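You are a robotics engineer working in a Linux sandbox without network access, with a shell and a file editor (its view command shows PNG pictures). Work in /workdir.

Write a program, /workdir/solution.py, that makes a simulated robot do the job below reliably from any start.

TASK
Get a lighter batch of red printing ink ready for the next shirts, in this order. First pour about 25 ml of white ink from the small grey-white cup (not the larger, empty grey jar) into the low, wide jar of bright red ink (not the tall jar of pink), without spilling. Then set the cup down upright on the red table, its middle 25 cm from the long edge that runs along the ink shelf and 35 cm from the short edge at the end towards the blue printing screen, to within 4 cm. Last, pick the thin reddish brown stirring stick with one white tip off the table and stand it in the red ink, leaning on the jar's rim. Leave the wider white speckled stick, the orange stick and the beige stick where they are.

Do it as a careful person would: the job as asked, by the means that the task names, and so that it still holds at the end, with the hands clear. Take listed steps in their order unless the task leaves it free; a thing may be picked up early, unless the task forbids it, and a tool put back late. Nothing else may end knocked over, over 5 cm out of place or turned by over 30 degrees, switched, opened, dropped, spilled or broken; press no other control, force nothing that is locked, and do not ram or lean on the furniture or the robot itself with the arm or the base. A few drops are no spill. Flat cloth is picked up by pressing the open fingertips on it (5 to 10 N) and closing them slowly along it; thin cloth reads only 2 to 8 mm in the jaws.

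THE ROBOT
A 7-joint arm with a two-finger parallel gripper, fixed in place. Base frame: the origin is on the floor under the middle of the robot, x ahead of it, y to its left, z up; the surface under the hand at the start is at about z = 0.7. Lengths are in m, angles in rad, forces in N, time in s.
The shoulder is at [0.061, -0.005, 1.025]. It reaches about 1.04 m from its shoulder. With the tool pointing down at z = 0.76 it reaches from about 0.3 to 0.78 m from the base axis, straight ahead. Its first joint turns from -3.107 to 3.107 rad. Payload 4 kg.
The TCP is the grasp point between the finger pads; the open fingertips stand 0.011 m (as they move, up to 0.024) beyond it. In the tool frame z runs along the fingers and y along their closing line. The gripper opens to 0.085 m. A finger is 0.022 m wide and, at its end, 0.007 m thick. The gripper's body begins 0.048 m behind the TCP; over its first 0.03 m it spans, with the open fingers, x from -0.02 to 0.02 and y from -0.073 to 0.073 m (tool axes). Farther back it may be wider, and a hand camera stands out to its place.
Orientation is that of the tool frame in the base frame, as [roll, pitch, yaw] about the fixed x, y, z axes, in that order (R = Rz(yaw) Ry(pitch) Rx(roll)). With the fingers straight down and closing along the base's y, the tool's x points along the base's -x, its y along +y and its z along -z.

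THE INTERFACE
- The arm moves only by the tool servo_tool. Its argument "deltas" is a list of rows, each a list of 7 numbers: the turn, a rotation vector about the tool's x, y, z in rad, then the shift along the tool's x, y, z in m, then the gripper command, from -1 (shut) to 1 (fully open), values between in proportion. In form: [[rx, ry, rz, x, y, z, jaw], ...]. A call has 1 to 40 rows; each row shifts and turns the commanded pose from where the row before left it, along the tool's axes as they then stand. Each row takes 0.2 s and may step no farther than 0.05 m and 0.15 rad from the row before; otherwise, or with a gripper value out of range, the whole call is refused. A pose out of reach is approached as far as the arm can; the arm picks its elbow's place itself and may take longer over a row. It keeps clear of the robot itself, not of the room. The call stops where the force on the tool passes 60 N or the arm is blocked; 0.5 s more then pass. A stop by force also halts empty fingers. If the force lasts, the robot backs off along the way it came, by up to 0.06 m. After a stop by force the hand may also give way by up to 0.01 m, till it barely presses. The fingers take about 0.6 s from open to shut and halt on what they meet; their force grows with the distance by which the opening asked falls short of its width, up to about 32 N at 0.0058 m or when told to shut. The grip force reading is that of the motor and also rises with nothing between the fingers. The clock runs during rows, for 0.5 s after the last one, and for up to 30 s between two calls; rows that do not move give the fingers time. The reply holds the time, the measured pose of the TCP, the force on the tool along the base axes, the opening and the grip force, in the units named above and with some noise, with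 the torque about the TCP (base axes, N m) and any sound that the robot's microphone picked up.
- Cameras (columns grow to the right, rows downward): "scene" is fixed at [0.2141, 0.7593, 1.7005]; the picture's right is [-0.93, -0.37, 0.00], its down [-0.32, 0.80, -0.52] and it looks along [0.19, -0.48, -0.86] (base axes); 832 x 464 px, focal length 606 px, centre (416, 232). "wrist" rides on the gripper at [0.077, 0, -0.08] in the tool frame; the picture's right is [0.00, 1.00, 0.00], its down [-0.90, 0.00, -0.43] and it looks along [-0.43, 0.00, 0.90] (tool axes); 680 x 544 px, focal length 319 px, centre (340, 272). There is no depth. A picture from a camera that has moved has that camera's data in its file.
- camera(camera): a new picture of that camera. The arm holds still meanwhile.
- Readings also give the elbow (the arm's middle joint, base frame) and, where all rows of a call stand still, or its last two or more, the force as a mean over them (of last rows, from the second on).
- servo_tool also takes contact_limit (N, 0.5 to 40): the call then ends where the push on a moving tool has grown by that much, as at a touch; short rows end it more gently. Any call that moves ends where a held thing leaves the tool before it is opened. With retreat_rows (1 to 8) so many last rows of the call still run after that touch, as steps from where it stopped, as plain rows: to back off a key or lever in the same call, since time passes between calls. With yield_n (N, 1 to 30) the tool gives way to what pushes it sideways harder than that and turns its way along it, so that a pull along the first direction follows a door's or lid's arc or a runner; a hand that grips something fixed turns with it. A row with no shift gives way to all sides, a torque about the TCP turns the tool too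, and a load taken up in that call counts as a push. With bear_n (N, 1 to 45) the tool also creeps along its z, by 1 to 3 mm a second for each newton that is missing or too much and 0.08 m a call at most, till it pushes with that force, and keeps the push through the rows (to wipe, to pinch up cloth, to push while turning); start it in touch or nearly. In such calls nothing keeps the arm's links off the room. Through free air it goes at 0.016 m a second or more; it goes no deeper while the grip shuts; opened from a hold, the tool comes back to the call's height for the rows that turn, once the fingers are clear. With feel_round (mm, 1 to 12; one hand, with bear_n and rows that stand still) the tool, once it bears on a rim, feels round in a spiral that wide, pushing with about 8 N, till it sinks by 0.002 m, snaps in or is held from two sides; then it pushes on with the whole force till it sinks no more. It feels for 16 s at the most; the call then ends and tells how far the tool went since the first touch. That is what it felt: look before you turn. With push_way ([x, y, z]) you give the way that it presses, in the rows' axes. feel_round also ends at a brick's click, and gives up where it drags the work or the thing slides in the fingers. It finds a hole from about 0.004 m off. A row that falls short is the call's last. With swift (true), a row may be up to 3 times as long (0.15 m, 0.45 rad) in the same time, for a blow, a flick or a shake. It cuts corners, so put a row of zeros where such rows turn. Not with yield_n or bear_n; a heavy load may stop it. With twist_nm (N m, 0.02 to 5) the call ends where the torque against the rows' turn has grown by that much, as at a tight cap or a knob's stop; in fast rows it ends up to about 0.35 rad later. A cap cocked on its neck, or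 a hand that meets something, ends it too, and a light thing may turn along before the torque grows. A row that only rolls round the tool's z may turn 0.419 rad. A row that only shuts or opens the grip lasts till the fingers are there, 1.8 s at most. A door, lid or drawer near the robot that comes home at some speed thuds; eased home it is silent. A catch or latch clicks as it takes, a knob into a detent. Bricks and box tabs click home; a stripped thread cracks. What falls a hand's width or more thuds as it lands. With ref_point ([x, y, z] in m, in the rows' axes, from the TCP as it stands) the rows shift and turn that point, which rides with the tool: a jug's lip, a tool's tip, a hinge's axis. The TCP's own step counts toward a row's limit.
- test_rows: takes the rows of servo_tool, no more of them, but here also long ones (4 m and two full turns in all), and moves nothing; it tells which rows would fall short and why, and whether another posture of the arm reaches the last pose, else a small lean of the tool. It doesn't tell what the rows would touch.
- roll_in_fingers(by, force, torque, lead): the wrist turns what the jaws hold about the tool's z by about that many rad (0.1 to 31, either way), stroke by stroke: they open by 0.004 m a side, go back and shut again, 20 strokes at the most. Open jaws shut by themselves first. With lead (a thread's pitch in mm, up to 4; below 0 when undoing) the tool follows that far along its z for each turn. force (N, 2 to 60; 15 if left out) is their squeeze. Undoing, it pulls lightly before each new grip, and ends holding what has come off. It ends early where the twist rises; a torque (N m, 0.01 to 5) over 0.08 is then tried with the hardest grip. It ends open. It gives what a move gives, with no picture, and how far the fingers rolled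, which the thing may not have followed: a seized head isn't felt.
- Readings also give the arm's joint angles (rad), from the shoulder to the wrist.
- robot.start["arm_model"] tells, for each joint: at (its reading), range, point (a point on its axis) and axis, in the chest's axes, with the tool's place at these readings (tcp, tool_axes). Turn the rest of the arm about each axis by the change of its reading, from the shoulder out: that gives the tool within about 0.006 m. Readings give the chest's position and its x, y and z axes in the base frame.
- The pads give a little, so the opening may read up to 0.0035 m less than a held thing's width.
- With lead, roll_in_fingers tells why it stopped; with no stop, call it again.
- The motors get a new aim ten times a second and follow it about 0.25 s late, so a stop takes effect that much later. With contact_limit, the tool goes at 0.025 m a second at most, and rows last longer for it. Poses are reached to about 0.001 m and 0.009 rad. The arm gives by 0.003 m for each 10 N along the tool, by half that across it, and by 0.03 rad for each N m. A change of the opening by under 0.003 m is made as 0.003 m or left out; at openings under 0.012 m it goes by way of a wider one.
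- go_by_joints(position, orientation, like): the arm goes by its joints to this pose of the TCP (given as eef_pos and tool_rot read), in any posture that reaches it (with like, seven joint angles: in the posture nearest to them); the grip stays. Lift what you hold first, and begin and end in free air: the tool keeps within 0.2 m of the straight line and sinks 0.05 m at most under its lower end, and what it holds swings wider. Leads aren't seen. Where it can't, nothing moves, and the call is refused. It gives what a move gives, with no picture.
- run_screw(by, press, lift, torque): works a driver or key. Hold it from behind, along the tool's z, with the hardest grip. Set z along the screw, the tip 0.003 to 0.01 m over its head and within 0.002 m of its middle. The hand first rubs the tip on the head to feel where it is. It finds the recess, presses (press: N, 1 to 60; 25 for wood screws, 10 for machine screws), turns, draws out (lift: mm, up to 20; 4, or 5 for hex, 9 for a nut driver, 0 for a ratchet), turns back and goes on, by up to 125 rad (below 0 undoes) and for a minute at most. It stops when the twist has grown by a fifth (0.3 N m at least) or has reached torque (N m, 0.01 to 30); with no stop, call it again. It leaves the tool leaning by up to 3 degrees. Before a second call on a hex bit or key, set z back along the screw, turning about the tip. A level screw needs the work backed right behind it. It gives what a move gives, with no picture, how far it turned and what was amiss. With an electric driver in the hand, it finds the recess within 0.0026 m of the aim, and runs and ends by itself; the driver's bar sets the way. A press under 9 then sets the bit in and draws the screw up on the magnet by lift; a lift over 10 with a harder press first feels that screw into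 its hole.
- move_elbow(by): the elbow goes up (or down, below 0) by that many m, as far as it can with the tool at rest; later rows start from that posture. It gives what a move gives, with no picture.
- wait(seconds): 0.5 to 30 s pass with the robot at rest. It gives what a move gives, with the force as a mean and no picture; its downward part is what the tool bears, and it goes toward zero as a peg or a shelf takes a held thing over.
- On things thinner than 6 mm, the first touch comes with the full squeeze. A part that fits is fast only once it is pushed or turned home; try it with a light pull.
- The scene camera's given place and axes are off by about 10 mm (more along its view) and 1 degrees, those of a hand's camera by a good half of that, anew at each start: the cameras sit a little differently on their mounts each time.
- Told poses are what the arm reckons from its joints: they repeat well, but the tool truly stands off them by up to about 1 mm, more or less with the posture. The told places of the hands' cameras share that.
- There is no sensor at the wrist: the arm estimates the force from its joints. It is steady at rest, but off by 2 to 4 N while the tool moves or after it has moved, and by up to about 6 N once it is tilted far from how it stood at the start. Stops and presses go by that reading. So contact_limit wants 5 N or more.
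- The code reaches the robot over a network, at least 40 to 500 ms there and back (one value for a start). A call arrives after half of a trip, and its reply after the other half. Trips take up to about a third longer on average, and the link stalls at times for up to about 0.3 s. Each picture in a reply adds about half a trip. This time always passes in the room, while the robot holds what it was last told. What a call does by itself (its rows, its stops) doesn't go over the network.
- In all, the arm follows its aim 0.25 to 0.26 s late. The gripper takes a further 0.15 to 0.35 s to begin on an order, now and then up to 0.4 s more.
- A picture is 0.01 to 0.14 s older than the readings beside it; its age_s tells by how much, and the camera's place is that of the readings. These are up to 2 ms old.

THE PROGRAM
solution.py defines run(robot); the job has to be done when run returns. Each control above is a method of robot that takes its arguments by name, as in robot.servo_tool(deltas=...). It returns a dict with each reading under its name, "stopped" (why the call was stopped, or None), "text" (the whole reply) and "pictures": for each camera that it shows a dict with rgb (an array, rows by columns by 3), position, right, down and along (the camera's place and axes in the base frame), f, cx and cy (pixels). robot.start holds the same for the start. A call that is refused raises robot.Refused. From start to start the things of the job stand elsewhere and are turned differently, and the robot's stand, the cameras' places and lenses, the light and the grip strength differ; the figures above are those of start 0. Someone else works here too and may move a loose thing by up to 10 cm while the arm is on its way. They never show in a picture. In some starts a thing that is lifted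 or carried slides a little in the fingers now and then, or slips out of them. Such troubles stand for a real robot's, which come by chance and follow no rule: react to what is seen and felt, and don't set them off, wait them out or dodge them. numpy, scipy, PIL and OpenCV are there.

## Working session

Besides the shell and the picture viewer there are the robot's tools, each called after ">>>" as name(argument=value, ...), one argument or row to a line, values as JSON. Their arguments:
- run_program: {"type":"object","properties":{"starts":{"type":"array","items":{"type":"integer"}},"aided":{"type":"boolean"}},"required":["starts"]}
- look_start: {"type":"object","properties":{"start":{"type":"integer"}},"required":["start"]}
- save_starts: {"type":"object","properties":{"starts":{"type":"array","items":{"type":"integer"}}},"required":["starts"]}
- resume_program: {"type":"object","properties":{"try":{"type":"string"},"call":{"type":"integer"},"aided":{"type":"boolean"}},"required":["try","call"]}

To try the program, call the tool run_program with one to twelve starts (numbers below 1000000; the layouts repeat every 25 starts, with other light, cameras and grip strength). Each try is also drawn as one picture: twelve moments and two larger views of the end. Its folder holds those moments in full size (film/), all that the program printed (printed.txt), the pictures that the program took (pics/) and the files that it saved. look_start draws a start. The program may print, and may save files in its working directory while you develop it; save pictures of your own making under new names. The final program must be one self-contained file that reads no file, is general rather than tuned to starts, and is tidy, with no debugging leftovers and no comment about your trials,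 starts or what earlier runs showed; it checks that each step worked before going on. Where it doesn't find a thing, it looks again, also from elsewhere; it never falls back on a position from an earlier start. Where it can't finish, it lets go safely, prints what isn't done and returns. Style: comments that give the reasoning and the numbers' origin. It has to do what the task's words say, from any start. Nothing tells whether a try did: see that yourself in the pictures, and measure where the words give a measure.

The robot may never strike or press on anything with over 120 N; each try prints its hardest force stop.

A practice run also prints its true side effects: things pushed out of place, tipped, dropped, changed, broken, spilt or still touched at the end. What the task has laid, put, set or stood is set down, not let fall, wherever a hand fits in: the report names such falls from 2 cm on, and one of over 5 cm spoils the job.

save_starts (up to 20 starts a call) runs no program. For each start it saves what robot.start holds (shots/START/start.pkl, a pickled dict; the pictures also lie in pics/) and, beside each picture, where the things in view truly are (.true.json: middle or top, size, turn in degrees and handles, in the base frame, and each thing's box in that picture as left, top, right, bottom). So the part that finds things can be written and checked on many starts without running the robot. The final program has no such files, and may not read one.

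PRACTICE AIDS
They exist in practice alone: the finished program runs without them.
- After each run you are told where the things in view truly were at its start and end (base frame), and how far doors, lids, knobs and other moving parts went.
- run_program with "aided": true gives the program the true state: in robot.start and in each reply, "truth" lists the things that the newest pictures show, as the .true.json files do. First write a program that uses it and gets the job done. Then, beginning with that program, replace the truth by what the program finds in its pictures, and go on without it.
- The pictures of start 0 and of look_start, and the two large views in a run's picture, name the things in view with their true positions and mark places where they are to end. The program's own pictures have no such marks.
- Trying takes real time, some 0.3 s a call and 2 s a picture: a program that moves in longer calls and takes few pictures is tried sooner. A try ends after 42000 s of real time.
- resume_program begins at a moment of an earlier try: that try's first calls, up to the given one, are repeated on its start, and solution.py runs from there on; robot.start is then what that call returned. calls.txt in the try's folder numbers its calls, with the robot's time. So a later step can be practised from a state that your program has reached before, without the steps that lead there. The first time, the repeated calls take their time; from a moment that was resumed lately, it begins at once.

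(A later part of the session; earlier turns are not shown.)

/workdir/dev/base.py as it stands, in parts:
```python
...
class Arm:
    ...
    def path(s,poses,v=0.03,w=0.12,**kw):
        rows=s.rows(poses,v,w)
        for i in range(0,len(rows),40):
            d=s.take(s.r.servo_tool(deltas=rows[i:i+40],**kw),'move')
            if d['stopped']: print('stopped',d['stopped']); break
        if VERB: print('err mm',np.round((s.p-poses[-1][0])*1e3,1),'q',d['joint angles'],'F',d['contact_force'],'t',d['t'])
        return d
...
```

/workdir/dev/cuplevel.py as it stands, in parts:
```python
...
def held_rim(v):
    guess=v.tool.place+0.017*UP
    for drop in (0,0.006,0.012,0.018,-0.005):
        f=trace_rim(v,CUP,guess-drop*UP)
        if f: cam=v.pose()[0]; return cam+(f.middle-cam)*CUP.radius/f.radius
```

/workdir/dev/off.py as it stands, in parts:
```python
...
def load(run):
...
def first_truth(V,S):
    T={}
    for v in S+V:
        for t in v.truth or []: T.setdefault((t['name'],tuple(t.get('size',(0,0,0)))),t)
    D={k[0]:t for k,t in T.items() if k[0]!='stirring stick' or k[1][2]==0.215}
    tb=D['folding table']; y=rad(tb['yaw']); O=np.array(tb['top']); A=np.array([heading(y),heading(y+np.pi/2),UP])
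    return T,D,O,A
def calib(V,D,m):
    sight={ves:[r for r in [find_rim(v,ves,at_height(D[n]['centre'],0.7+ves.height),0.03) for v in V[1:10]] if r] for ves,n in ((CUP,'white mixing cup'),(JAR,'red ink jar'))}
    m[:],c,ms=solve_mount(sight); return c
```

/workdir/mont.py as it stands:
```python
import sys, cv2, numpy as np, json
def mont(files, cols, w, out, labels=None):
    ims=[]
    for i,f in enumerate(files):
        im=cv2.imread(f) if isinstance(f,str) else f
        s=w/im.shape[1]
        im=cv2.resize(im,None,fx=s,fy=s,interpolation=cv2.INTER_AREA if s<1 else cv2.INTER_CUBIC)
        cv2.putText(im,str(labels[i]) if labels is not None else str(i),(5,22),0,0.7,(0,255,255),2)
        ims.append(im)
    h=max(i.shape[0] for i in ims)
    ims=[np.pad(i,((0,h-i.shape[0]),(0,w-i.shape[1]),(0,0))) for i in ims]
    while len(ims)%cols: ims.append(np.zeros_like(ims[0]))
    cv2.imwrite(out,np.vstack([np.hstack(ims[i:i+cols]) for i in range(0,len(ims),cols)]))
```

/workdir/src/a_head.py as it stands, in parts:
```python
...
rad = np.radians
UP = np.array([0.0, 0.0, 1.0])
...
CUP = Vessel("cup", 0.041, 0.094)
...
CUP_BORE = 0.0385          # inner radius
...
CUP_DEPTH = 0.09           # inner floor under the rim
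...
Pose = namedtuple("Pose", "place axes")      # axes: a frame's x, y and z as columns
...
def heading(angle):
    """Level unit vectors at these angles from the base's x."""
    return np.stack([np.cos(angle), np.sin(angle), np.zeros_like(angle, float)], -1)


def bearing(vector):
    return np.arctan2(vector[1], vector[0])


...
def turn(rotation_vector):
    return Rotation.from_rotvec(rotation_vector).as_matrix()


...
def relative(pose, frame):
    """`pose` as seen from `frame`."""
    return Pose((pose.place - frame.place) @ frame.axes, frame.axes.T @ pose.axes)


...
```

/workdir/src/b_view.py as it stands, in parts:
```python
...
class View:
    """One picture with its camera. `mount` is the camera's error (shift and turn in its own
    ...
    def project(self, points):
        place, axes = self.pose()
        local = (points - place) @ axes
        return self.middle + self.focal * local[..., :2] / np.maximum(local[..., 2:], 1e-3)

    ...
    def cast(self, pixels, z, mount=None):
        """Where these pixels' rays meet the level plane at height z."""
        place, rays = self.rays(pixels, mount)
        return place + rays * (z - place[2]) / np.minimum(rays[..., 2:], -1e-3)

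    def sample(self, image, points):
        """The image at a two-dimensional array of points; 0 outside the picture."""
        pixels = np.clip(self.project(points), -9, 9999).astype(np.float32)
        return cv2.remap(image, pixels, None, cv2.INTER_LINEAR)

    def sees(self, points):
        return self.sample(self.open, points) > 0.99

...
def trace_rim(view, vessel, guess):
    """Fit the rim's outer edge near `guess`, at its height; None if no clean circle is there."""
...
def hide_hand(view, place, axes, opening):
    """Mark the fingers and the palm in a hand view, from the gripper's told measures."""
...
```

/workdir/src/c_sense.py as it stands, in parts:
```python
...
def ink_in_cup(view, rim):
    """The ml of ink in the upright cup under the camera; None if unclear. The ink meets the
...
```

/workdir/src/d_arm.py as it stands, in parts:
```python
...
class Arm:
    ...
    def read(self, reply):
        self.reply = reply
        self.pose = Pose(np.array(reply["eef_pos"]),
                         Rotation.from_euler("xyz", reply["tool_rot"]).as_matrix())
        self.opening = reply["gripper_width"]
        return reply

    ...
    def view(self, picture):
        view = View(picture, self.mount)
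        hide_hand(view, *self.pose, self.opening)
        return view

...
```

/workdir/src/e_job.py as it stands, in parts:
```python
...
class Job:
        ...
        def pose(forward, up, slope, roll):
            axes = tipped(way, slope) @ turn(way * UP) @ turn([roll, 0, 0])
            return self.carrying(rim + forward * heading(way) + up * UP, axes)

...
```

View /workdir/v/a.png

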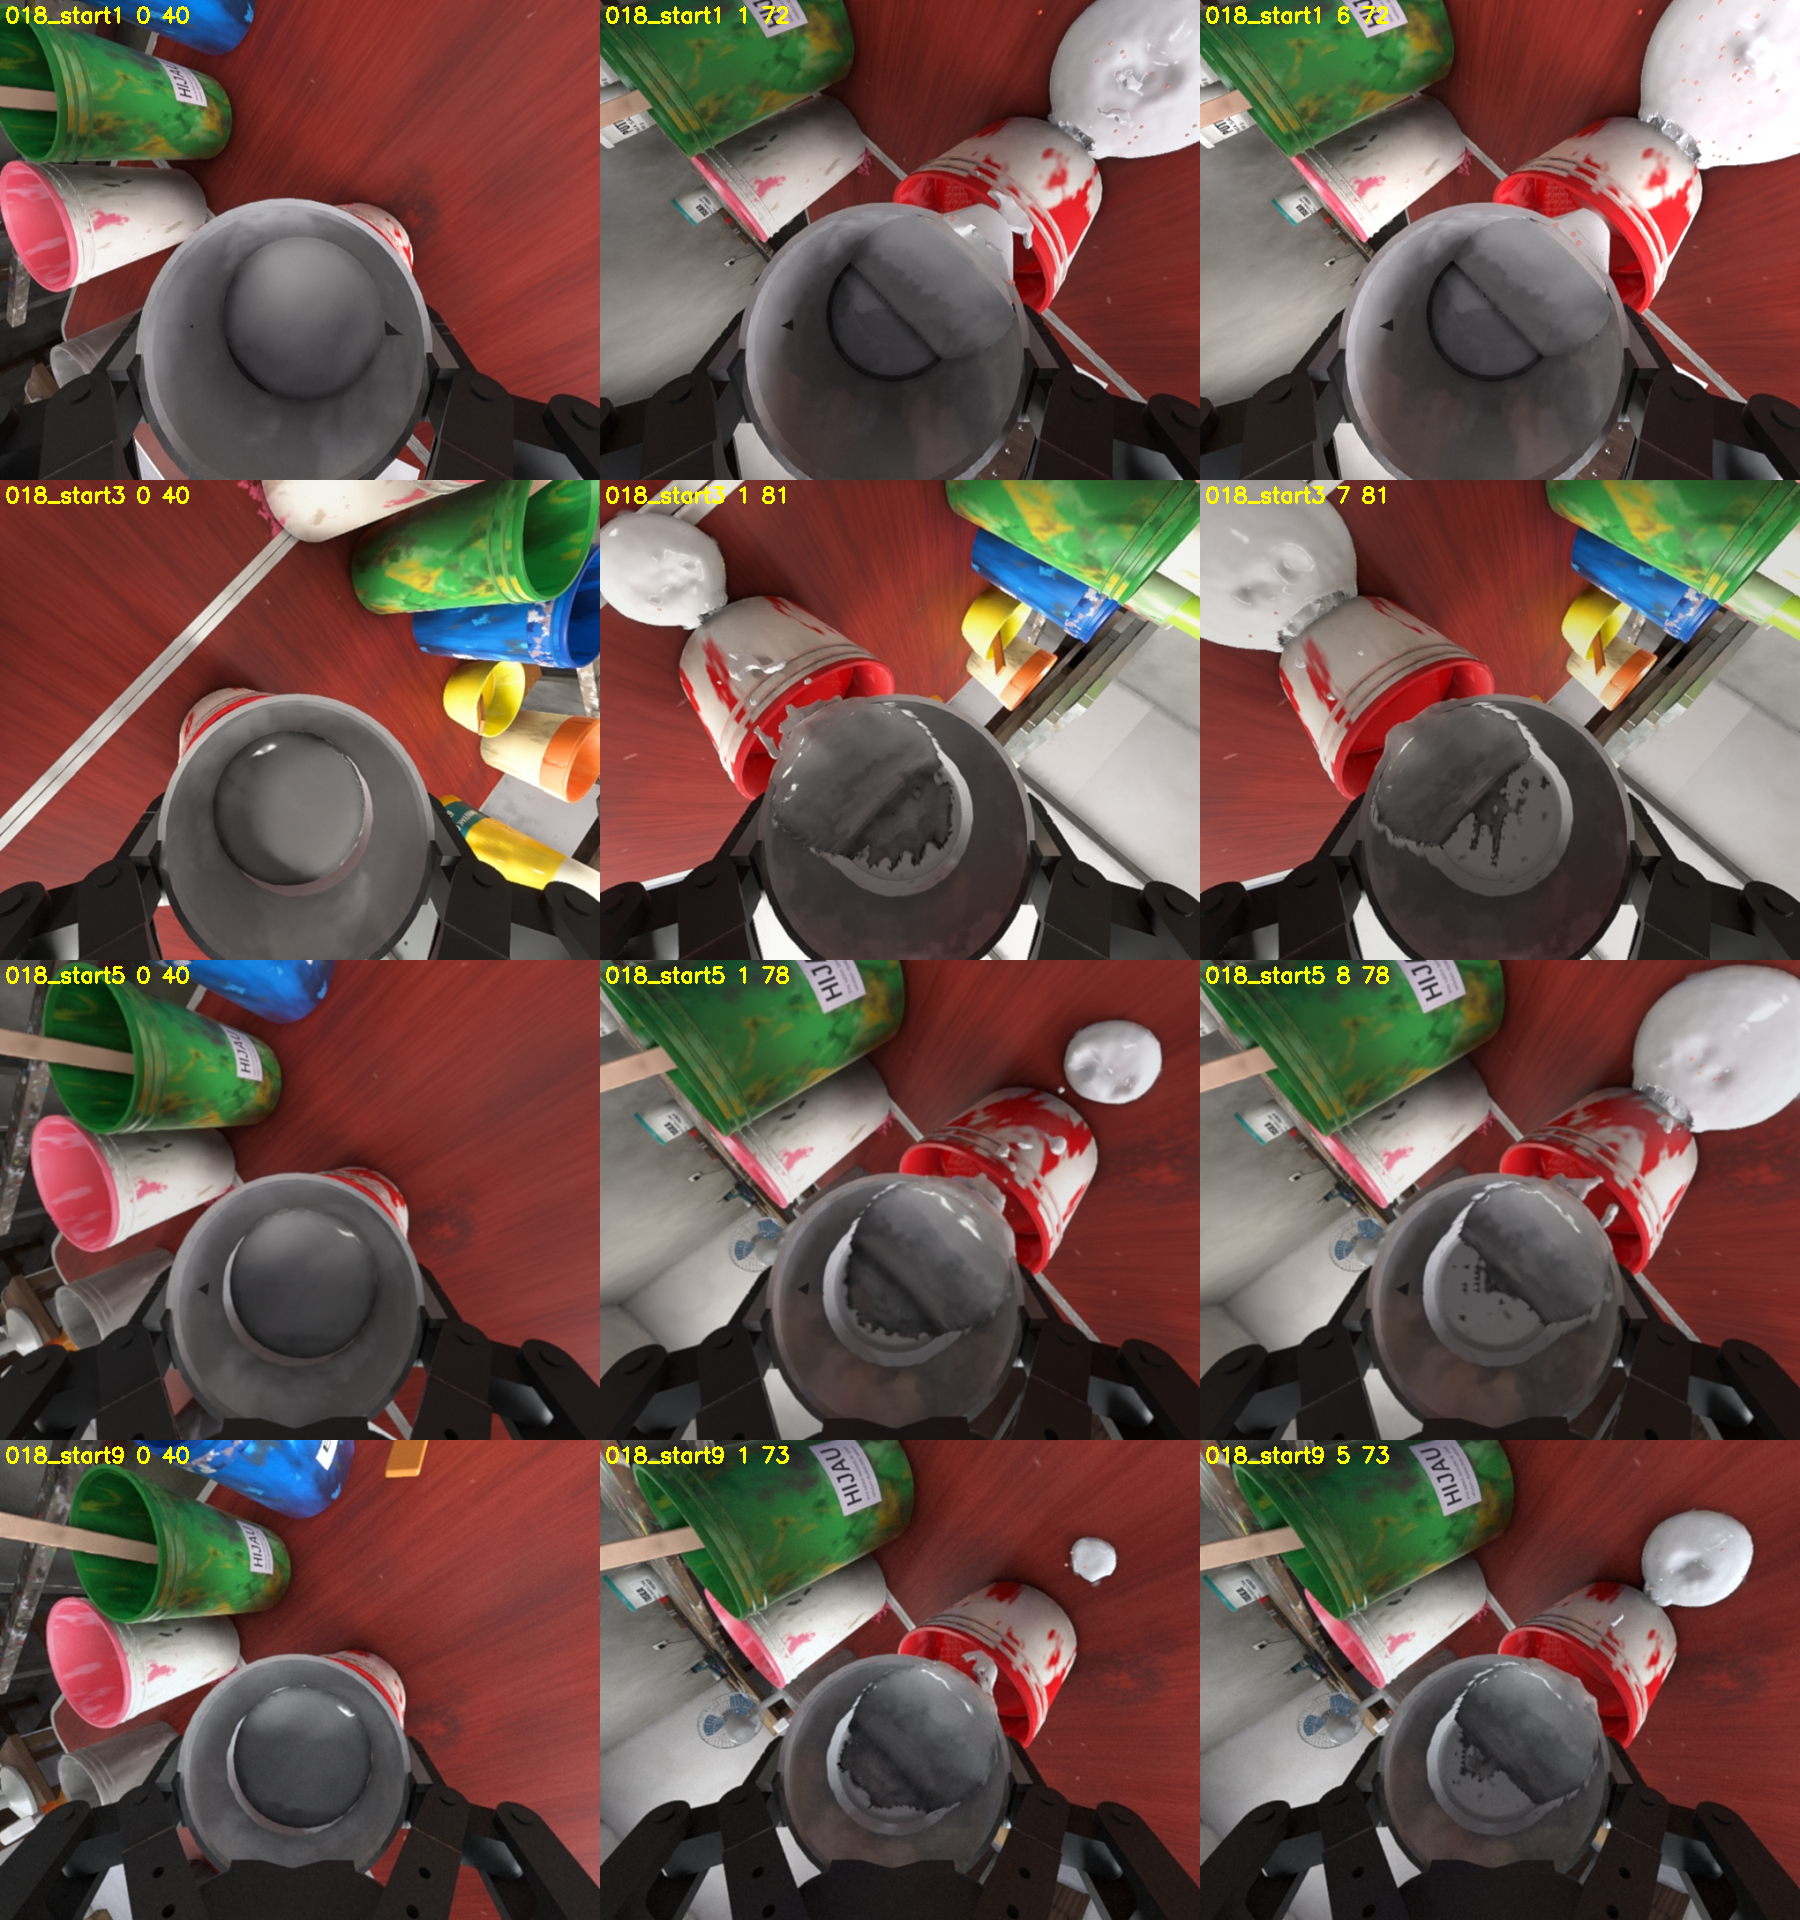

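```bash
cd /workdir && cat > dev/axis.py <<'E'
import copy
def from_frame(view, frame):
    other = copy.copy(view)
    other.told_place, other.told_axes = relative(Pose(view.told_place, view.told_axes), frame)
    return other

def held_rim2(view, cup):
    """rim middle in cup frame"""
    for drop in (0, 0.006, 0.012):
        found = trace_rim(view, CUP, -drop * UP)
        if found:
            camera = view.pose()[0]
            return camera + (found.middle - camera) * CUP.radius / found.radius
def arc(view, rim, depth, back, sign, half=60):
    image = np.log(cv2.GaussianBlur(view.rgb.mean(-1), (0, 0), 0.8) + 20)
    outward = heading(back + rad(np.arange(-half, half+1, 2.0)))
    leans = rad(np.arange(-4, 14, 0.1))
    sc=[]
    for l in leans:
        A = turn([0,-l,0])
        a,b=(view.sample(image, (rim + ((CUP_BORE + k) * outward - depth*UP) @ A.T)[None])[0] for k in (-0.0006, 0.0006))
        sc.append(np.tanh(sign*(b-a)/0.15).mean())
    sc=np.array(sc); return sc.max(), leans[sc.argmax()]
E
cat > t43.py <<'E'
exec(open('dev/off.py').read()); exec(open('dev/cuplevel.py').read()); exec(open('dev/axis.py').read())
for r in sys.argv[1:]:
    V,S,m=load(r); T,D,O,A=first_truth(V,S); calib(V,D,m)
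    fill=0; print(r)
    for i,v in enumerate(V):
        t=[t for t in v.truth or [] if t['name']=='white mixing cup']
        if 'check_cup' in v.tag and '_run_code' not in v.tag:
            rim=held_rim(v)
            if rim is None: continue
            way=bearing(v.tool.axes[:,1])+np.pi/2
            hold=relative(v.tool,Pose(rim,turn(way*UP)))
            f=ink_in_cup(v,rim); fill=max(fill,f or 0)
            print('  up',mm if 0 else np.round(hold.place*1e3,1),f and round(f,1),t and t[0]['tilt'])
        elif any(k in v.tag for k in ('ink_runs','drain','_run_code/_run/look')):
            ax=v.tool.axes@hold.axes.T; cup=Pose(v.tool.place-ax@hold.place,ax)
            w=from_frame(v,cup); rim=held_rim2(w,cup); tilt=np.degrees(np.arccos(ax[2,2]))
            if rim is None: print('   no rim',i,round(tilt,1),t and t[0]['tilt']); continue
            back=bearing(UP@ax); d=CUP_DEPTH-fill*1e-6/np.pi/CUP_BORE**2
            a=arc(w,rim,d,back,-1); b=arc(w,rim,CUP_DEPTH,back,1)
            best=max(a,b); z=(ax@turn([0,-best[1],0]))[2,2]
            print(f'   {i} cmd {tilt:.1f} est {np.degrees(np.arccos(z)):.1f} true {t and t[0]["tilt"]} rim {np.round(rim*1e3,1)} film {a[0]:.2f} {np.degrees(a[1]):.1f} floor {b[0]:.2f} {np.degrees(b[1]):.1f} back {np.degrees(back):.0f}')
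print(t)
E
for r in 018_start1 018_start3 018_start9 017_start6; do python3 t43.py $r > v/$r.txt & done; wait; cat v/018_start1.txt v/018_start3.txt v/018_start9.txt v/017_start6.txt; nproc
```

```text
018_start1
  up [ -0.7   0.2 -20.4] 155.8 0
  up [  0.3  -0.3 -20.7] 155.5 0
  up [ -0.1  -0.1 -20.6] 155.6 0
  up [  0.7   0.1 -20.3] 156.0 0
  up [  0.1   0.6 -19.3] 157.2 0
   27 cmd 40.0 est 40.6 true 40 rim [-0.2 -0.1  0.2] film 0.03 13.9 floor 0.37 -0.9 back 135
   28 cmd 76.7 est 73.1 true 72 rim [-1.3  0.   0.2] film -0.05 0.4 floor 0.91 5.2 back 135
   29 cmd 76.7 est 73.1 true 72 rim [-1.2  0.   0.2] film -0.03 9.9 floor 0.90 5.1 back 135
   30 cmd 76.7 est 73.1 true 72 rim [-1.2 -0.1  0.2] film -0.04 10.0 floor 0.89 5.2 back 135
   31 cmd 76.7 est 73.1 true 72 rim [-1.1 -0.1 -0.1] film -0.04 9.9 floor 0.89 5.1 back 135
   32 cmd 76.7 est 73.1 true 72 rim [-1.2 -0.1  0.2] film -0.05 10.1 floor 0.89 5.2 back 135
   33 cmd 76.7 est 73.1 true 72 rim [-1.1  0.  -0.1] film -0.05 8.3 floor 0.92 5.1 back 135
[{'name': 'white mixing cup', 'centre': [0.455, 0.357, 0.846], 'size': [0.08, 0.08, 0.094], 'yaw': -72.0, 'tilt': 8, 'foot_top_z': [0.792, 0.899]}]
018_start3
  up [  1.1   0.8 -21.1] 149.7 0
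  up [  0.8   1.1 -21.6] 136.6 0
  up [ -1.8   1.4 -20.7] 150.8 1
   19 cmd 40.0 est 39.3 true 40 rim [-0.6 -0.2 -0.5] film 0.44 1.0 floor 0.07 -2.3 back -135
   no rim 20 80.8 81
   21 cmd 80.8 est 77.5 true 81 rim [-2.8  2.7  7.4] film 0.90 4.8 floor 0.30 0.4 back -135
   22 cmd 80.8 est 80.2 true 81 rim [-0.3  2.6  0.7] film 0.88 0.9 floor 0.22 6.0 back -135
   23 cmd 80.8 est 77.3 true 81 rim [-2.8  2.3  7.4] film 0.84 5.0 floor 0.35 0.6 back -135
   24 cmd 80.8 est 83.7 true 81 rim [  3.4  -1.3 -11.2] film 0.81 -4.0 floor 0.21 -0.1 back -135
   25 cmd 80.8 est 79.7 true 81 rim [-0.7  1.5  1.3] film 0.99 1.6 floor 0.26 -1.7 back -135
   26 cmd 80.8 est 77.3 true 81 rim [-2.9  2.5  7.5] film 0.86 5.0 floor 0.33 0.5 back -135
[{'name': 'white mixing cup', 'centre': [0.511, -0.06, 0.848], 'size': [0.08, 0.08, 0.094], 'yaw': 144.0, 'tilt': 1, 'foot_top_z': [0.801, 0.896]}]
018_start9
  up [ -0.7   0.5 -20.1] 160.6 0
  up [ -0.5   0.5 -19.7] 161.8 0
  up [ -2.3   0.7 -17.3] 171.2 0
   19 cmd 40.3 est 41.5 true 40 rim [-1.4 -0.1  3.4] film 0.48 2.3 floor 0.66 -1.7 back 135
   20 cmd 73.7 est 72.9 true 73 rim [-4.1 -0.3  9.6] film 0.62 4.8 floor 0.77 1.2 back 135
   no rim 21 73.8 73
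   22 cmd 73.8 est 73.2 true 73 rim [-3.5 -0.2  8.2] film 0.63 4.1 floor 0.72 0.8 back 135
   23 cmd 73.8 est 72.9 true 73 rim [-1.6 -0.1  4.1] film 0.89 1.2 floor 0.62 -0.9 back 135
   no rim 24 73.8 73
[{'name': 'white mixing cup', 'centre': [0.461, 0.436, 0.85], 'size': [0.08, 0.08, 0.094], 'yaw': -121.0, 'tilt': 0, 'foot_top_z': [0.803, 0.898]}]
017_start6
  up [ -0.3  -0.4 -19.6] 131.3 0
  up [ -0.2   0.1 -19.7] 131.2 0
  up [ -0.2   0.7 -18.9] 132.4 0
   no rim 19 60.4 54
   20 cmd 62.4 est 57.7 true 57 rim [-1.7 -0.3  0.3] film -0.01 13.9 floor 0.85 4.7 back 180
   21 cmd 64.3 est 59.7 true 58 rim [-1.2 -0.3  0.5] film 0.03 13.9 floor 0.83 4.6 back 180
   no rim 22 66.1 60
   no rim 23 68.2 62
   24 cmd 70.1 est 65.5 true 64 rim [-1.5 -0.4  0.4] film 0.01 13.9 floor 0.86 4.6 back 180
   25 cmd 71.9 est 67.3 true 66 rim [-1.3 -0.6  0.1] film 0.01 13.9 floor 0.86 4.6 back 180
   no rim 26 74.1 68
   27 cmd 76.1 est 76.0 true 70 rim [  3.4  -1.3 -12.1] film 0.46 8.8 floor 0.56 0.1 back 180
[{'name': 'white mixing cup', 'centre': [0.515, -0.11, 0.85], 'size': [0.08, 0.08, 0.094], 'yaw': -69.0, 'tilt': 6, 'foot_top_z': [0.799, 0.901]}]
2
```

```bash
cd /workdir && cat > dev/cache.py <<'E'
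# cache the held-cup views of runs
exec(open('dev/off.py').read())
for r in sys.argv[1:]:
    if os.path.exists(f'v/c_{r}.pkl'): continue
    V,S,m=load(r); T,D,O,A=first_truth(V,S); calib(V,D,m)
    out=[]
    for i,v in enumerate(V):
        if any(k in v.tag for k in ('check_cup','ink_runs','drain','_run_code/_run/look','measure','pour/')):
            t=[t for t in v.truth or [] if t['name']=='white mixing cup']
            out.append(dict(i=i,tag=v.tag,rgb=v.rgb.astype(np.uint8),place=v.told_place,axes=v.told_axes,f=v.focal,mid=v.middle,mount=m.copy(),tool=tuple(v.tool),w=v.read['gripper_width'],t=v.read['t'],true=t[0] if t else None))
    pickle.dump(out,open(f'v/c_{r}.pkl','wb'))
E
cat >> dev/off.py <<'E'
def cached(r):
    out=[]
    for d in pickle.load(open(f'/workdir/v/c_{r}.pkl','rb')):
        v=View(dict(rgb=d['rgb'],position=d['place'],right=d['axes'][:,0],down=d['axes'][:,1],along=d['axes'][:,2],f=d['f'],cx=d['mid'][0]+.5,cy=d['mid'][1]+.5),d['mount'])
        v.tool=Pose(*d['tool']); v.tag=d['tag']; v.true=d['true']; v.i=d['i']; v.t=d['t']; v.w=d['w']; hide_hand(v,*v.tool,d['w']); out.append(v)
    return out
E
L=$(ls runs | grep -E '^01[678]'); echo $L | xargs -n 9 -P 2 python3 dev/cache.py
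cat > t44.py <<'E'
exec(open('dev/off.py').read())
from mont import mont
ims=[];lab=[]
for r,ks in [('018_start3',(1,2,5)),('018_start9',(1,2,5)),('017_start6',(2,3,7))]:
    V=cached(r)
    for k in ks:
        v=V[k]; ims.append(np.clip(v.rgb[190:544,140:540,::-1]*1.4,0,255).astype(np.uint8).copy()); lab.append(f"{r} {v.i}")
mont(ims,3,640,'v/a.png',lab)
E
python3 t44.py
```

```text
(no output)
```

View /workdir/v/a.png

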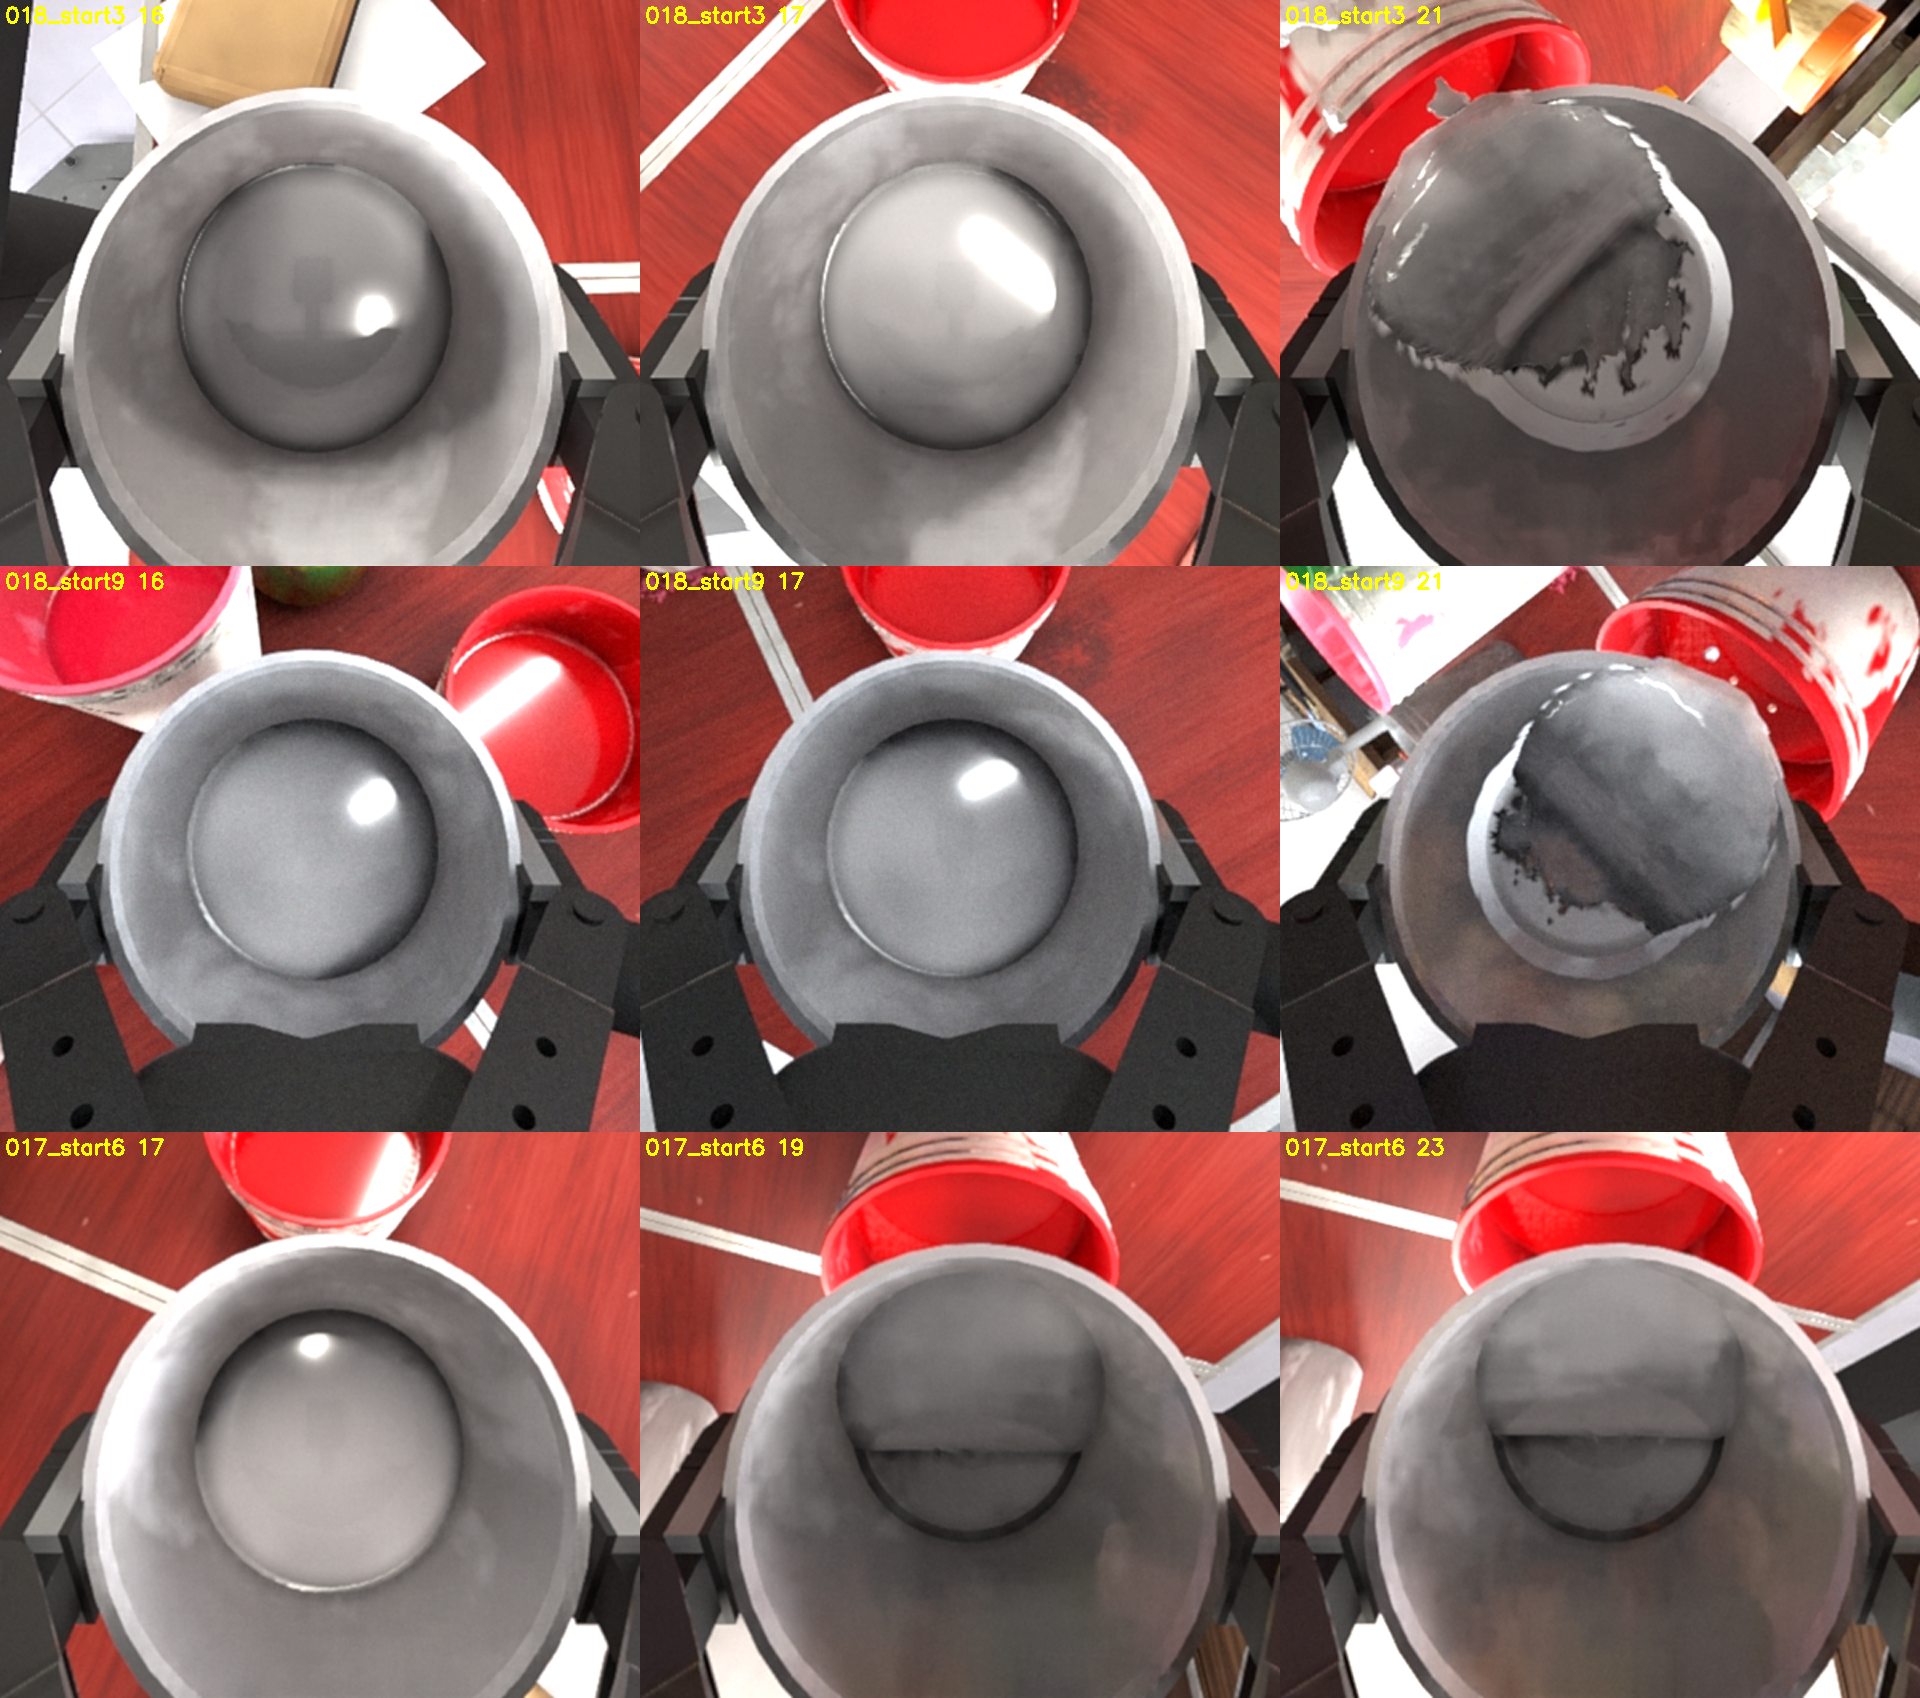

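```bash
cd /workdir && cat > dev/axis.py <<'E'
import copy
def seen_from(view, frame):
    other = copy.copy(view)
    other.told_place, other.told_axes = relative(Pose(view.told_place, view.told_axes), frame)
    return other

def across(view, image, middles, radius, outward):
    """How much the image rises across circles round these middles, going outward."""
    rings = middles[:, None] + radius * outward
    return view.sample(image, rings + 0.0006 * outward) - view.sample(image, rings - 0.0006 * outward)

def fit_circle(view, image, middle, radius, outward, width):
    points = middle + (radius + np.linspace(-width, width, 31))[:, None] * outward[:, None]
    rise = ndimage.gaussian_filter1d(view.sample(image, points), 3, axis=1, order=1)
    if rise.ndim == 3: rise = np.linalg.norm(rise, axis=-1)
    pixels = view.project(points[np.arange(len(points)), rise.argmax(1)])
    def misses(c):
        return np.linalg.norm((view.cast(pixels, c[2]) - c)[:, :2], axis=1) - radius
    middle = least_squares(misses, middle, loss="cauchy", f_scale=0.0002, x_scale=0.001).x
    return middle, np.mean(abs(misses(middle)) < 0.0004)

def held_rim2(view):
    image = np.log(cv2.GaussianBlur(view.rgb, (0, 0), 0.7) + 30)
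    outward = heading(rad(np.arange(0, 360, 4.0)))
    outward = outward[view.sees(CUP.radius * outward[None])[0]]
    middles = np.mgrid[-10:11, -2:3, -16:5].reshape(3, -1).T * 0.001
    outer, inner = (np.tanh(np.linalg.norm(across(view, image, middles, r, outward), axis=-1) / 0.2).mean(1) for r in (CUP.radius, CUP_BORE))
    k = (outer + inner).argmax()
    m, good = fit_circle(view, image, middles[k], CUP.radius, outward, 0.0012)
    return m, good, outer[k], inner[k]

def arc(view, rim, depth, back, sign, half=60):
    image = np.log(cv2.GaussianBlur(view.rgb.mean(-1), (0, 0), 0.8) + 20)
    outward = heading(back + rad(np.arange(-half, half+1, 2.0)))
    middles = rim + np.linspace(-0.1, 0.25, 176)[:, None] * [depth, 0, 0] - depth * UP
    rise = sign * across(view, image, middles, CUP_BORE, outward)
    sc = np.tanh(rise / 0.15).mean(1); k = np.median(rise,axis=1).argmax()
    return sc[k], np.arctan2(middles[k, 0] - rim[0], depth)
E
cat > t43.py <<'E'
exec(open('dev/off.py').read()); exec(open('dev/axis.py').read())
for r in sys.argv[1:]:
    V=cached(r); fill=0; print(r); hold=None
    for v in V:
        t=v.true; t0=time.process_time()
        if hold is None:
            way=bearing(v.tool.axes[:,1])+np.pi/2
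            hold=relative(v.tool,Pose(v.tool.place+0.021*UP,turn(way*UP)))
        ax=v.tool.axes@hold.axes.T; cup=Pose(v.tool.place-ax@hold.place,ax); tilt=np.degrees(np.arccos(min(1,ax[2,2])))
        if 'check_cup' in v.tag:
            m,good,o,i=held_rim2(seen_from(v,cup)); rim=cup.place+ax@m
            if '_run_code' not in v.tag: hold=relative(v.tool,Pose(rim,ax))
            f=ink_in_cup(v,rim); fill=max(fill,f or 0)
            print('  up',np.round(relative(v.tool,Pose(rim,ax)).place*1e3,1),f'{good:.2f} {o:.2f} {i:.2f}',f and round(f,1),t and t['tilt'])
        else:
            d=CUP_DEPTH-fill*1e-6/np.pi/CUP_BORE**2; tot=0
            for it in range(3):
                w=seen_from(v,cup); m,good,o,i=held_rim2(w); back=bearing(UP@cup.axes)
                a=arc(w,m,d,back,-1); b=arc(w,m,CUP_DEPTH,back,1); best=max(a,b); tot+=best[1]
                cup=Pose(cup.place+cup.axes@m,cup.axes@turn([0,-best[1],0]))
            print(f'   {v.i} cmd {tilt:.1f} est {np.degrees(np.arccos(cup.axes[2,2])):.1f} true {t and t["tilt"]} hold {np.round(relative(v.tool,cup).place*1e3,1)} {good:.2f} {o:.2f} {i:.2f} film {a[0]:.2f} floor {b[0]:.2f} last {np.degrees(best[1]):.1f} cpu {time.process_time()-t0:.2f}')
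E
python3 t43.py 018_start1 018_start3 018_start9 017_start6 018_start5 018_start6 018_start8
```

```text
018_start1
  up [ -0.7   0.3 -20.7] 0.97 0.98 0.91 154.4 0
  up [  0.3  -0.4 -20.8] 0.97 0.94 0.93 155.1 0
  up [ -0.1  -0.1 -20.9] 0.97 0.96 0.90 154.7 0
  up [  0.7   0.1 -20.5] 0.97 0.97 0.90 154.8 0
  up [  0.1   0.6 -19.5] 1.00 0.97 0.84 156.6 0
   27 cmd 40.3 est 40.8 true 40 hold [  0.2   0.6 -19.6] 0.94 0.96 0.73 film -0.09 floor 0.42 last 0.0 cpu 0.09
   28 cmd 77.0 est 71.9 true 72 hold [  1.7   1.8 -23.4] 0.73 0.86 0.57 film 0.14 floor 0.95 last -0.8 cpu 0.09
   29 cmd 77.0 est 72.3 true 72 hold [  1.2   1.6 -22.2] 0.77 0.90 0.52 film -0.05 floor 0.96 last 0.1 cpu 0.09
   30 cmd 77.0 est 72.9 true 72 hold [  0.8   1.  -19.7] 0.87 0.88 0.52 film 0.13 floor 0.96 last -0.2 cpu 0.09
   31 cmd 77.0 est 72.2 true 72 hold [  1.1   1.6 -22.3] 0.77 0.86 0.51 film -0.05 floor 0.96 last 1.1 cpu 0.09
   32 cmd 77.0 est 72.6 true 72 hold [  0.8   1.2 -20.6] 0.81 0.84 0.56 film -0.06 floor 0.96 last 0.8 cpu 0.09
   33 cmd 77.0 est 72.9 true 72 hold [  0.9   1.  -19.7] 0.87 0.89 0.52 film 0.11 floor 0.96 last -0.8 cpu 0.09
  up [  2.7   0.3 -16.7] 1.00 1.00 0.69 108.8 8
  up [  2.7   0.3 -16.7] 1.00 1.00 0.69 108.3 8
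018_start3
  up [  1.5   0.7 -22.2] 0.97 0.74 0.73 144.5 0
  up [  1.    1.1 -22.3] 1.00 0.86 0.72 133.9 0
  up [ -1.6   1.4 -21.1] 0.90 0.97 0.83 148.7 1
   19 cmd 39.7 est 39.4 true 40 hold [ -1.4   1.5 -19.9] 0.94 0.98 0.93 film 0.65 floor 0.01 last -0.2 cpu 0.08
   20 cmd 80.5 est 76.4 true 81 hold [ -1.1  -1.3 -29.4] 0.61 0.80 0.75 film 0.84 floor 0.45 last 3.2 cpu 0.09
   21 cmd 80.5 est 77.6 true 81 hold [ -0.7  -1.3 -26.6] 0.62 0.80 0.77 film 0.94 floor 0.17 last -0.5 cpu 0.09
   22 cmd 80.5 est 78.9 true 81 hold [ -1.3  -0.4 -23.1] 0.58 0.90 0.73 film 0.98 floor 0.12 last 0.1 cpu 0.09
   23 cmd 80.5 est 78.9 true 81 hold [ -1.1  -0.5 -23.1] 0.62 0.82 0.79 film 0.97 floor 0.10 last -1.1 cpu 0.09
   24 cmd 80.5 est 78.4 true 81 hold [ -1.2  -0.6 -24. ] 0.56 0.76 0.80 film 0.97 floor 0.11 last 0.3 cpu 0.09
   25 cmd 80.5 est 79.0 true 81 hold [ -1.2  -0.  -22.6] 0.94 0.87 0.79 film 0.99 floor 0.17 last -0.1 cpu 0.09
   26 cmd 80.5 est 78.5 true 81 hold [ -0.5  -0.7 -25.1] 0.72 0.83 0.79 film 0.90 floor 0.07 last -1.5 cpu 0.09
  up [ -0.9   1.4 -20.6] 0.97 0.96 0.57 81.2 1
  up [ -0.9   1.4 -20.7] 1.00 0.96 0.56 79.8 1
018_start9
  up [ -0.4   0.6 -21.2] 1.00 1.00 0.91 155.9 0
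  up [ -0.4   0.6 -19.9] 1.00 0.91 0.92 160.2 0
  up [ -1.    0.7 -20.3] 0.91 0.97 0.89 158.5 0
   19 cmd 40.0 est 38.7 true 40 hold [ -1.1   0.9 -21. ] 0.97 0.99 0.89 film 0.63 floor 0.55 last 0.0 cpu 0.08
   20 cmd 73.5 est 70.2 true 73 hold [  0.7   1.3 -27. ] 0.84 0.97 0.55 film 0.82 floor 0.58 last -0.9 cpu 0.09
   21 cmd 73.6 est 68.2 true 73 hold [  0.4   2.4 -33.4] 0.69 0.90 0.60 film 0.59 floor 0.59 last 2.1 cpu 0.09
   22 cmd 73.6 est 69.2 true 73 hold [  0.7   1.8 -29.8] 0.74 0.91 0.64 film 0.75 floor 0.64 last -0.7 cpu 0.09
   23 cmd 73.6 est 68.5 true 73 hold [  0.6   2.1 -31.6] 0.78 0.86 0.70 film 0.71 floor 0.56 last 0.9 cpu 0.09
   24 cmd 73.6 est 69.0 true 73 hold [  0.3   1.8 -29.8] 0.78 0.95 0.64 film 0.73 floor 0.61 last 0.7 cpu 0.09
  up [ -0.4   0.6 -19.8] 1.00 1.00 0.83 105.6 0
  up [ -0.3   0.6 -19.9] 1.00 1.00 0.83 124.8 0
017_start6
  up [ -0.1  -0.4 -20.3] 1.00 1.00 0.94 126.8 0
  up [ -0.3   0.1 -19.9] 0.94 0.90 0.93 130.2 0
  up [  0.2   0.6 -20.1] 0.97 0.98 0.77 127.1 0
   19 cmd 60.5 est 55.1 true 54 hold [  0.7   1.  -18.9] 1.00 0.99 0.83 film 0.24 floor 0.86 last 0.1 cpu 0.08
   20 cmd 62.5 est 57.5 true 57 hold [  0.5   0.9 -18.6] 1.00 0.99 0.82 film 0.24 floor 0.86 last 0.0 cpu 0.08
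   21 cmd 64.4 est 59.3 true 58 hold [ -0.    1.  -18.9] 0.97 0.99 0.81 film 0.23 floor 0.84 last 0.1 cpu 0.08
   22 cmd 66.2 est 61.1 true 60 hold [  0.8   0.7 -18.5] 1.00 0.96 0.82 film 0.25 floor 0.87 last 0.1 cpu 0.08
   23 cmd 68.3 est 63.3 true 62 hold [  0.7   0.5 -18.3] 0.97 0.96 0.78 film 0.24 floor 0.88 last 0.0 cpu 0.08
   24 cmd 70.2 est 65.3 true 64 hold [  0.3   0.9 -18.6] 0.97 0.93 0.76 film 0.27 floor 0.88 last 0.1 cpu 0.08
   25 cmd 72.0 est 67.0 true 66 hold [  0.2   1.2 -18.4] 0.97 0.90 0.75 film 0.28 floor 0.89 last 0.0 cpu 0.08
   26 cmd 74.2 est 69.2 true 68 hold [  0.2   1.  -18.2] 0.97 0.88 0.66 film 0.28 floor 0.91 last 0.1 cpu 0.08
   27 cmd 76.2 est 71.1 true 70 hold [  0.3   0.6 -18.1] 0.74 0.73 0.72 film 0.27 floor 0.93 last 0.2 cpu 0.08
  up [  2.1   0.5 -20.7] 1.00 1.00 0.85 98.8 6
018_start5
  up [ -0.8  -0.8 -19.9] 1.00 1.00 0.82 157.9 0
  up [ -0.9  -1.  -19.9] 1.00 1.00 0.76 158.7 0
  up [ -1.3  -0.3 -19.8] 0.91 0.94 0.94 158.1 0
   19 cmd 40.0 est 38.7 true 40 hold [ -2.   -0.3 -20.5] 0.88 0.99 0.87 film 0.73 floor 0.54 last 0.5 cpu 0.08
   20 cmd 77.8 est 77.0 true 78 hold [ -0.9   0.1 -27.5] 0.51 0.59 0.85 film 0.55 floor 0.68 last 0.0 cpu 0.09
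   21 cmd 77.8 est 74.4 true 78 hold [  1.9   2.3 -35. ] 0.71 0.82 0.69 film 0.55 floor 0.59 last 1.8 cpu 0.09
   22 cmd 77.8 est 72.4 true 78 hold [ -1.8   1.7 -29.3] 0.66 0.84 0.64 film 0.67 floor 0.55 last 7.2 cpu 0.09
   23 cmd 77.8 est 80.0 true 78 hold [ -4.4  -0.3 -18.9] 0.63 0.69 0.73 film 0.92 floor 0.64 last -2.5 cpu 0.10
   24 cmd 77.8 est 75.9 true 78 hold [ -3.    1.2 -26.2] 0.68 0.57 0.92 film 0.75 floor 0.61 last 1.1 cpu 0.08
   25 cmd 77.8 est 75.2 true 78 hold [  2.8   2.1 -32.4] 0.75 0.87 0.72 film 0.56 floor 0.58 last -4.2 cpu 0.09
   26 cmd 77.8 est 77.1 true 78 hold [ -3.5   0.2 -23.3] 0.54 0.62 0.76 film 0.77 floor 0.65 last 2.7 cpu 0.09
   27 cmd 77.8 est 77.7 true 78 hold [ -3.5   1.  -24.1] 0.50 0.53 0.89 film 0.88 floor 0.54 last -0.1 cpu 0.09
  up [ -1.1  -0.6 -20.1] 1.00 1.00 0.79 90.8 0
  up [ -1.1  -0.6 -20.1] 1.00 1.00 0.79 105.1 0
018_start6
  up [ -0.4  -0.1 -20.5] 1.00 1.00 0.96 126.6 0
  up [ -0.3  -0.3 -19.9] 1.00 0.92 0.93 130.2 0
  up [ -0.4  -0.4 -18.2] 0.94 0.97 0.68 128.4 1
   19 cmd 39.8 est 34.1 true 39 hold [ -2.2  -0.3 -16.8] 0.91 0.98 0.83 film 0.26 floor 0.15 last 0.2 cpu 0.09
   20 cmd 78.5 est 76.8 true 78 hold [  0.1   0.1 -18.9] 1.00 0.98 0.97 film 0.73 floor 0.45 last 0.0 cpu 0.08
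   21 cmd 78.5 est 76.8 true 78 hold [ -0.1   0.2 -18.9] 1.00 0.98 0.97 film 0.72 floor 0.41 last 0.0 cpu 0.09
   22 cmd 78.5 est 76.8 true 78 hold [ -0.1   0.1 -18.9] 1.00 0.98 0.97 film 0.73 floor 0.43 last 0.0 cpu 0.08
   23 cmd 78.5 est 76.8 true 78 hold [ -0.1   0.1 -19. ] 1.00 0.98 0.98 film 0.72 floor 0.43 last 0.1 cpu 0.08
   24 cmd 78.5 est 76.8 true 78 hold [ -0.1   0.1 -19. ] 1.00 0.98 0.97 film 0.72 floor 0.42 last 0.1 cpu 0.08
   25 cmd 78.5 est 76.8 true 78 hold [ -0.1   0.1 -19. ] 1.00 0.98 0.97 film 0.72 floor 0.41 last 0.1 cpu 0.09
  up [ -0.1  -0.3 -18.1] 0.94 0.94 0.63 95.0 1
  up [  0.   -0.3 -18.1] 0.97 0.95 0.63 95.5 1
018_start8
  up [ -0.3  -0.3 -22.7] 1.00 1.00 0.86 151.1 0
  up [ -0.5  -0.5 -21.9] 1.00 0.93 0.88 152.2 0
  up [ -0.4  -1.1 -23. ] 0.97 0.96 0.79 148.3 0
   19 cmd 39.6 est 36.4 true 38 hold [ -0.4  -0.4 -21.2] 0.94 0.99 0.82 film 0.73 floor 0.42 last 0.5 cpu 0.09
   20 cmd 78.3 est 69.0 true 76 hold [ -2.4   1.6 -36.7] 0.61 0.87 0.70 film 0.53 floor 0.25 last 3.2 cpu 0.09
   21 cmd 78.3 est 72.4 true 76 hold [ -2.    0.2 -29.5] 0.45 0.68 0.82 film 0.55 floor 0.18 last 2.5 cpu 0.09
   22 cmd 78.3 est 73.7 true 76 hold [ -0.9   0.7 -25.1] 0.90 0.93 0.57 film 0.91 floor 0.17 last 2.1 cpu 0.09
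   23 cmd 78.3 est 71.2 true 76 hold [ -1.3   1.4 -31.3] 0.66 0.85 0.69 film 0.63 floor 0.16 last 3.1 cpu 0.09
   24 cmd 78.3 est 70.2 true 76 hold [ -2.    1.9 -33.6] 0.76 0.91 0.62 film 0.63 floor 0.13 last 5.1 cpu 0.09
  up [  0.5  -0.9 -22.1] 1.00 1.00 0.73 None 2
  up [  0.5  -1.  -22.1] 1.00 1.00 0.74 109.7 2
```

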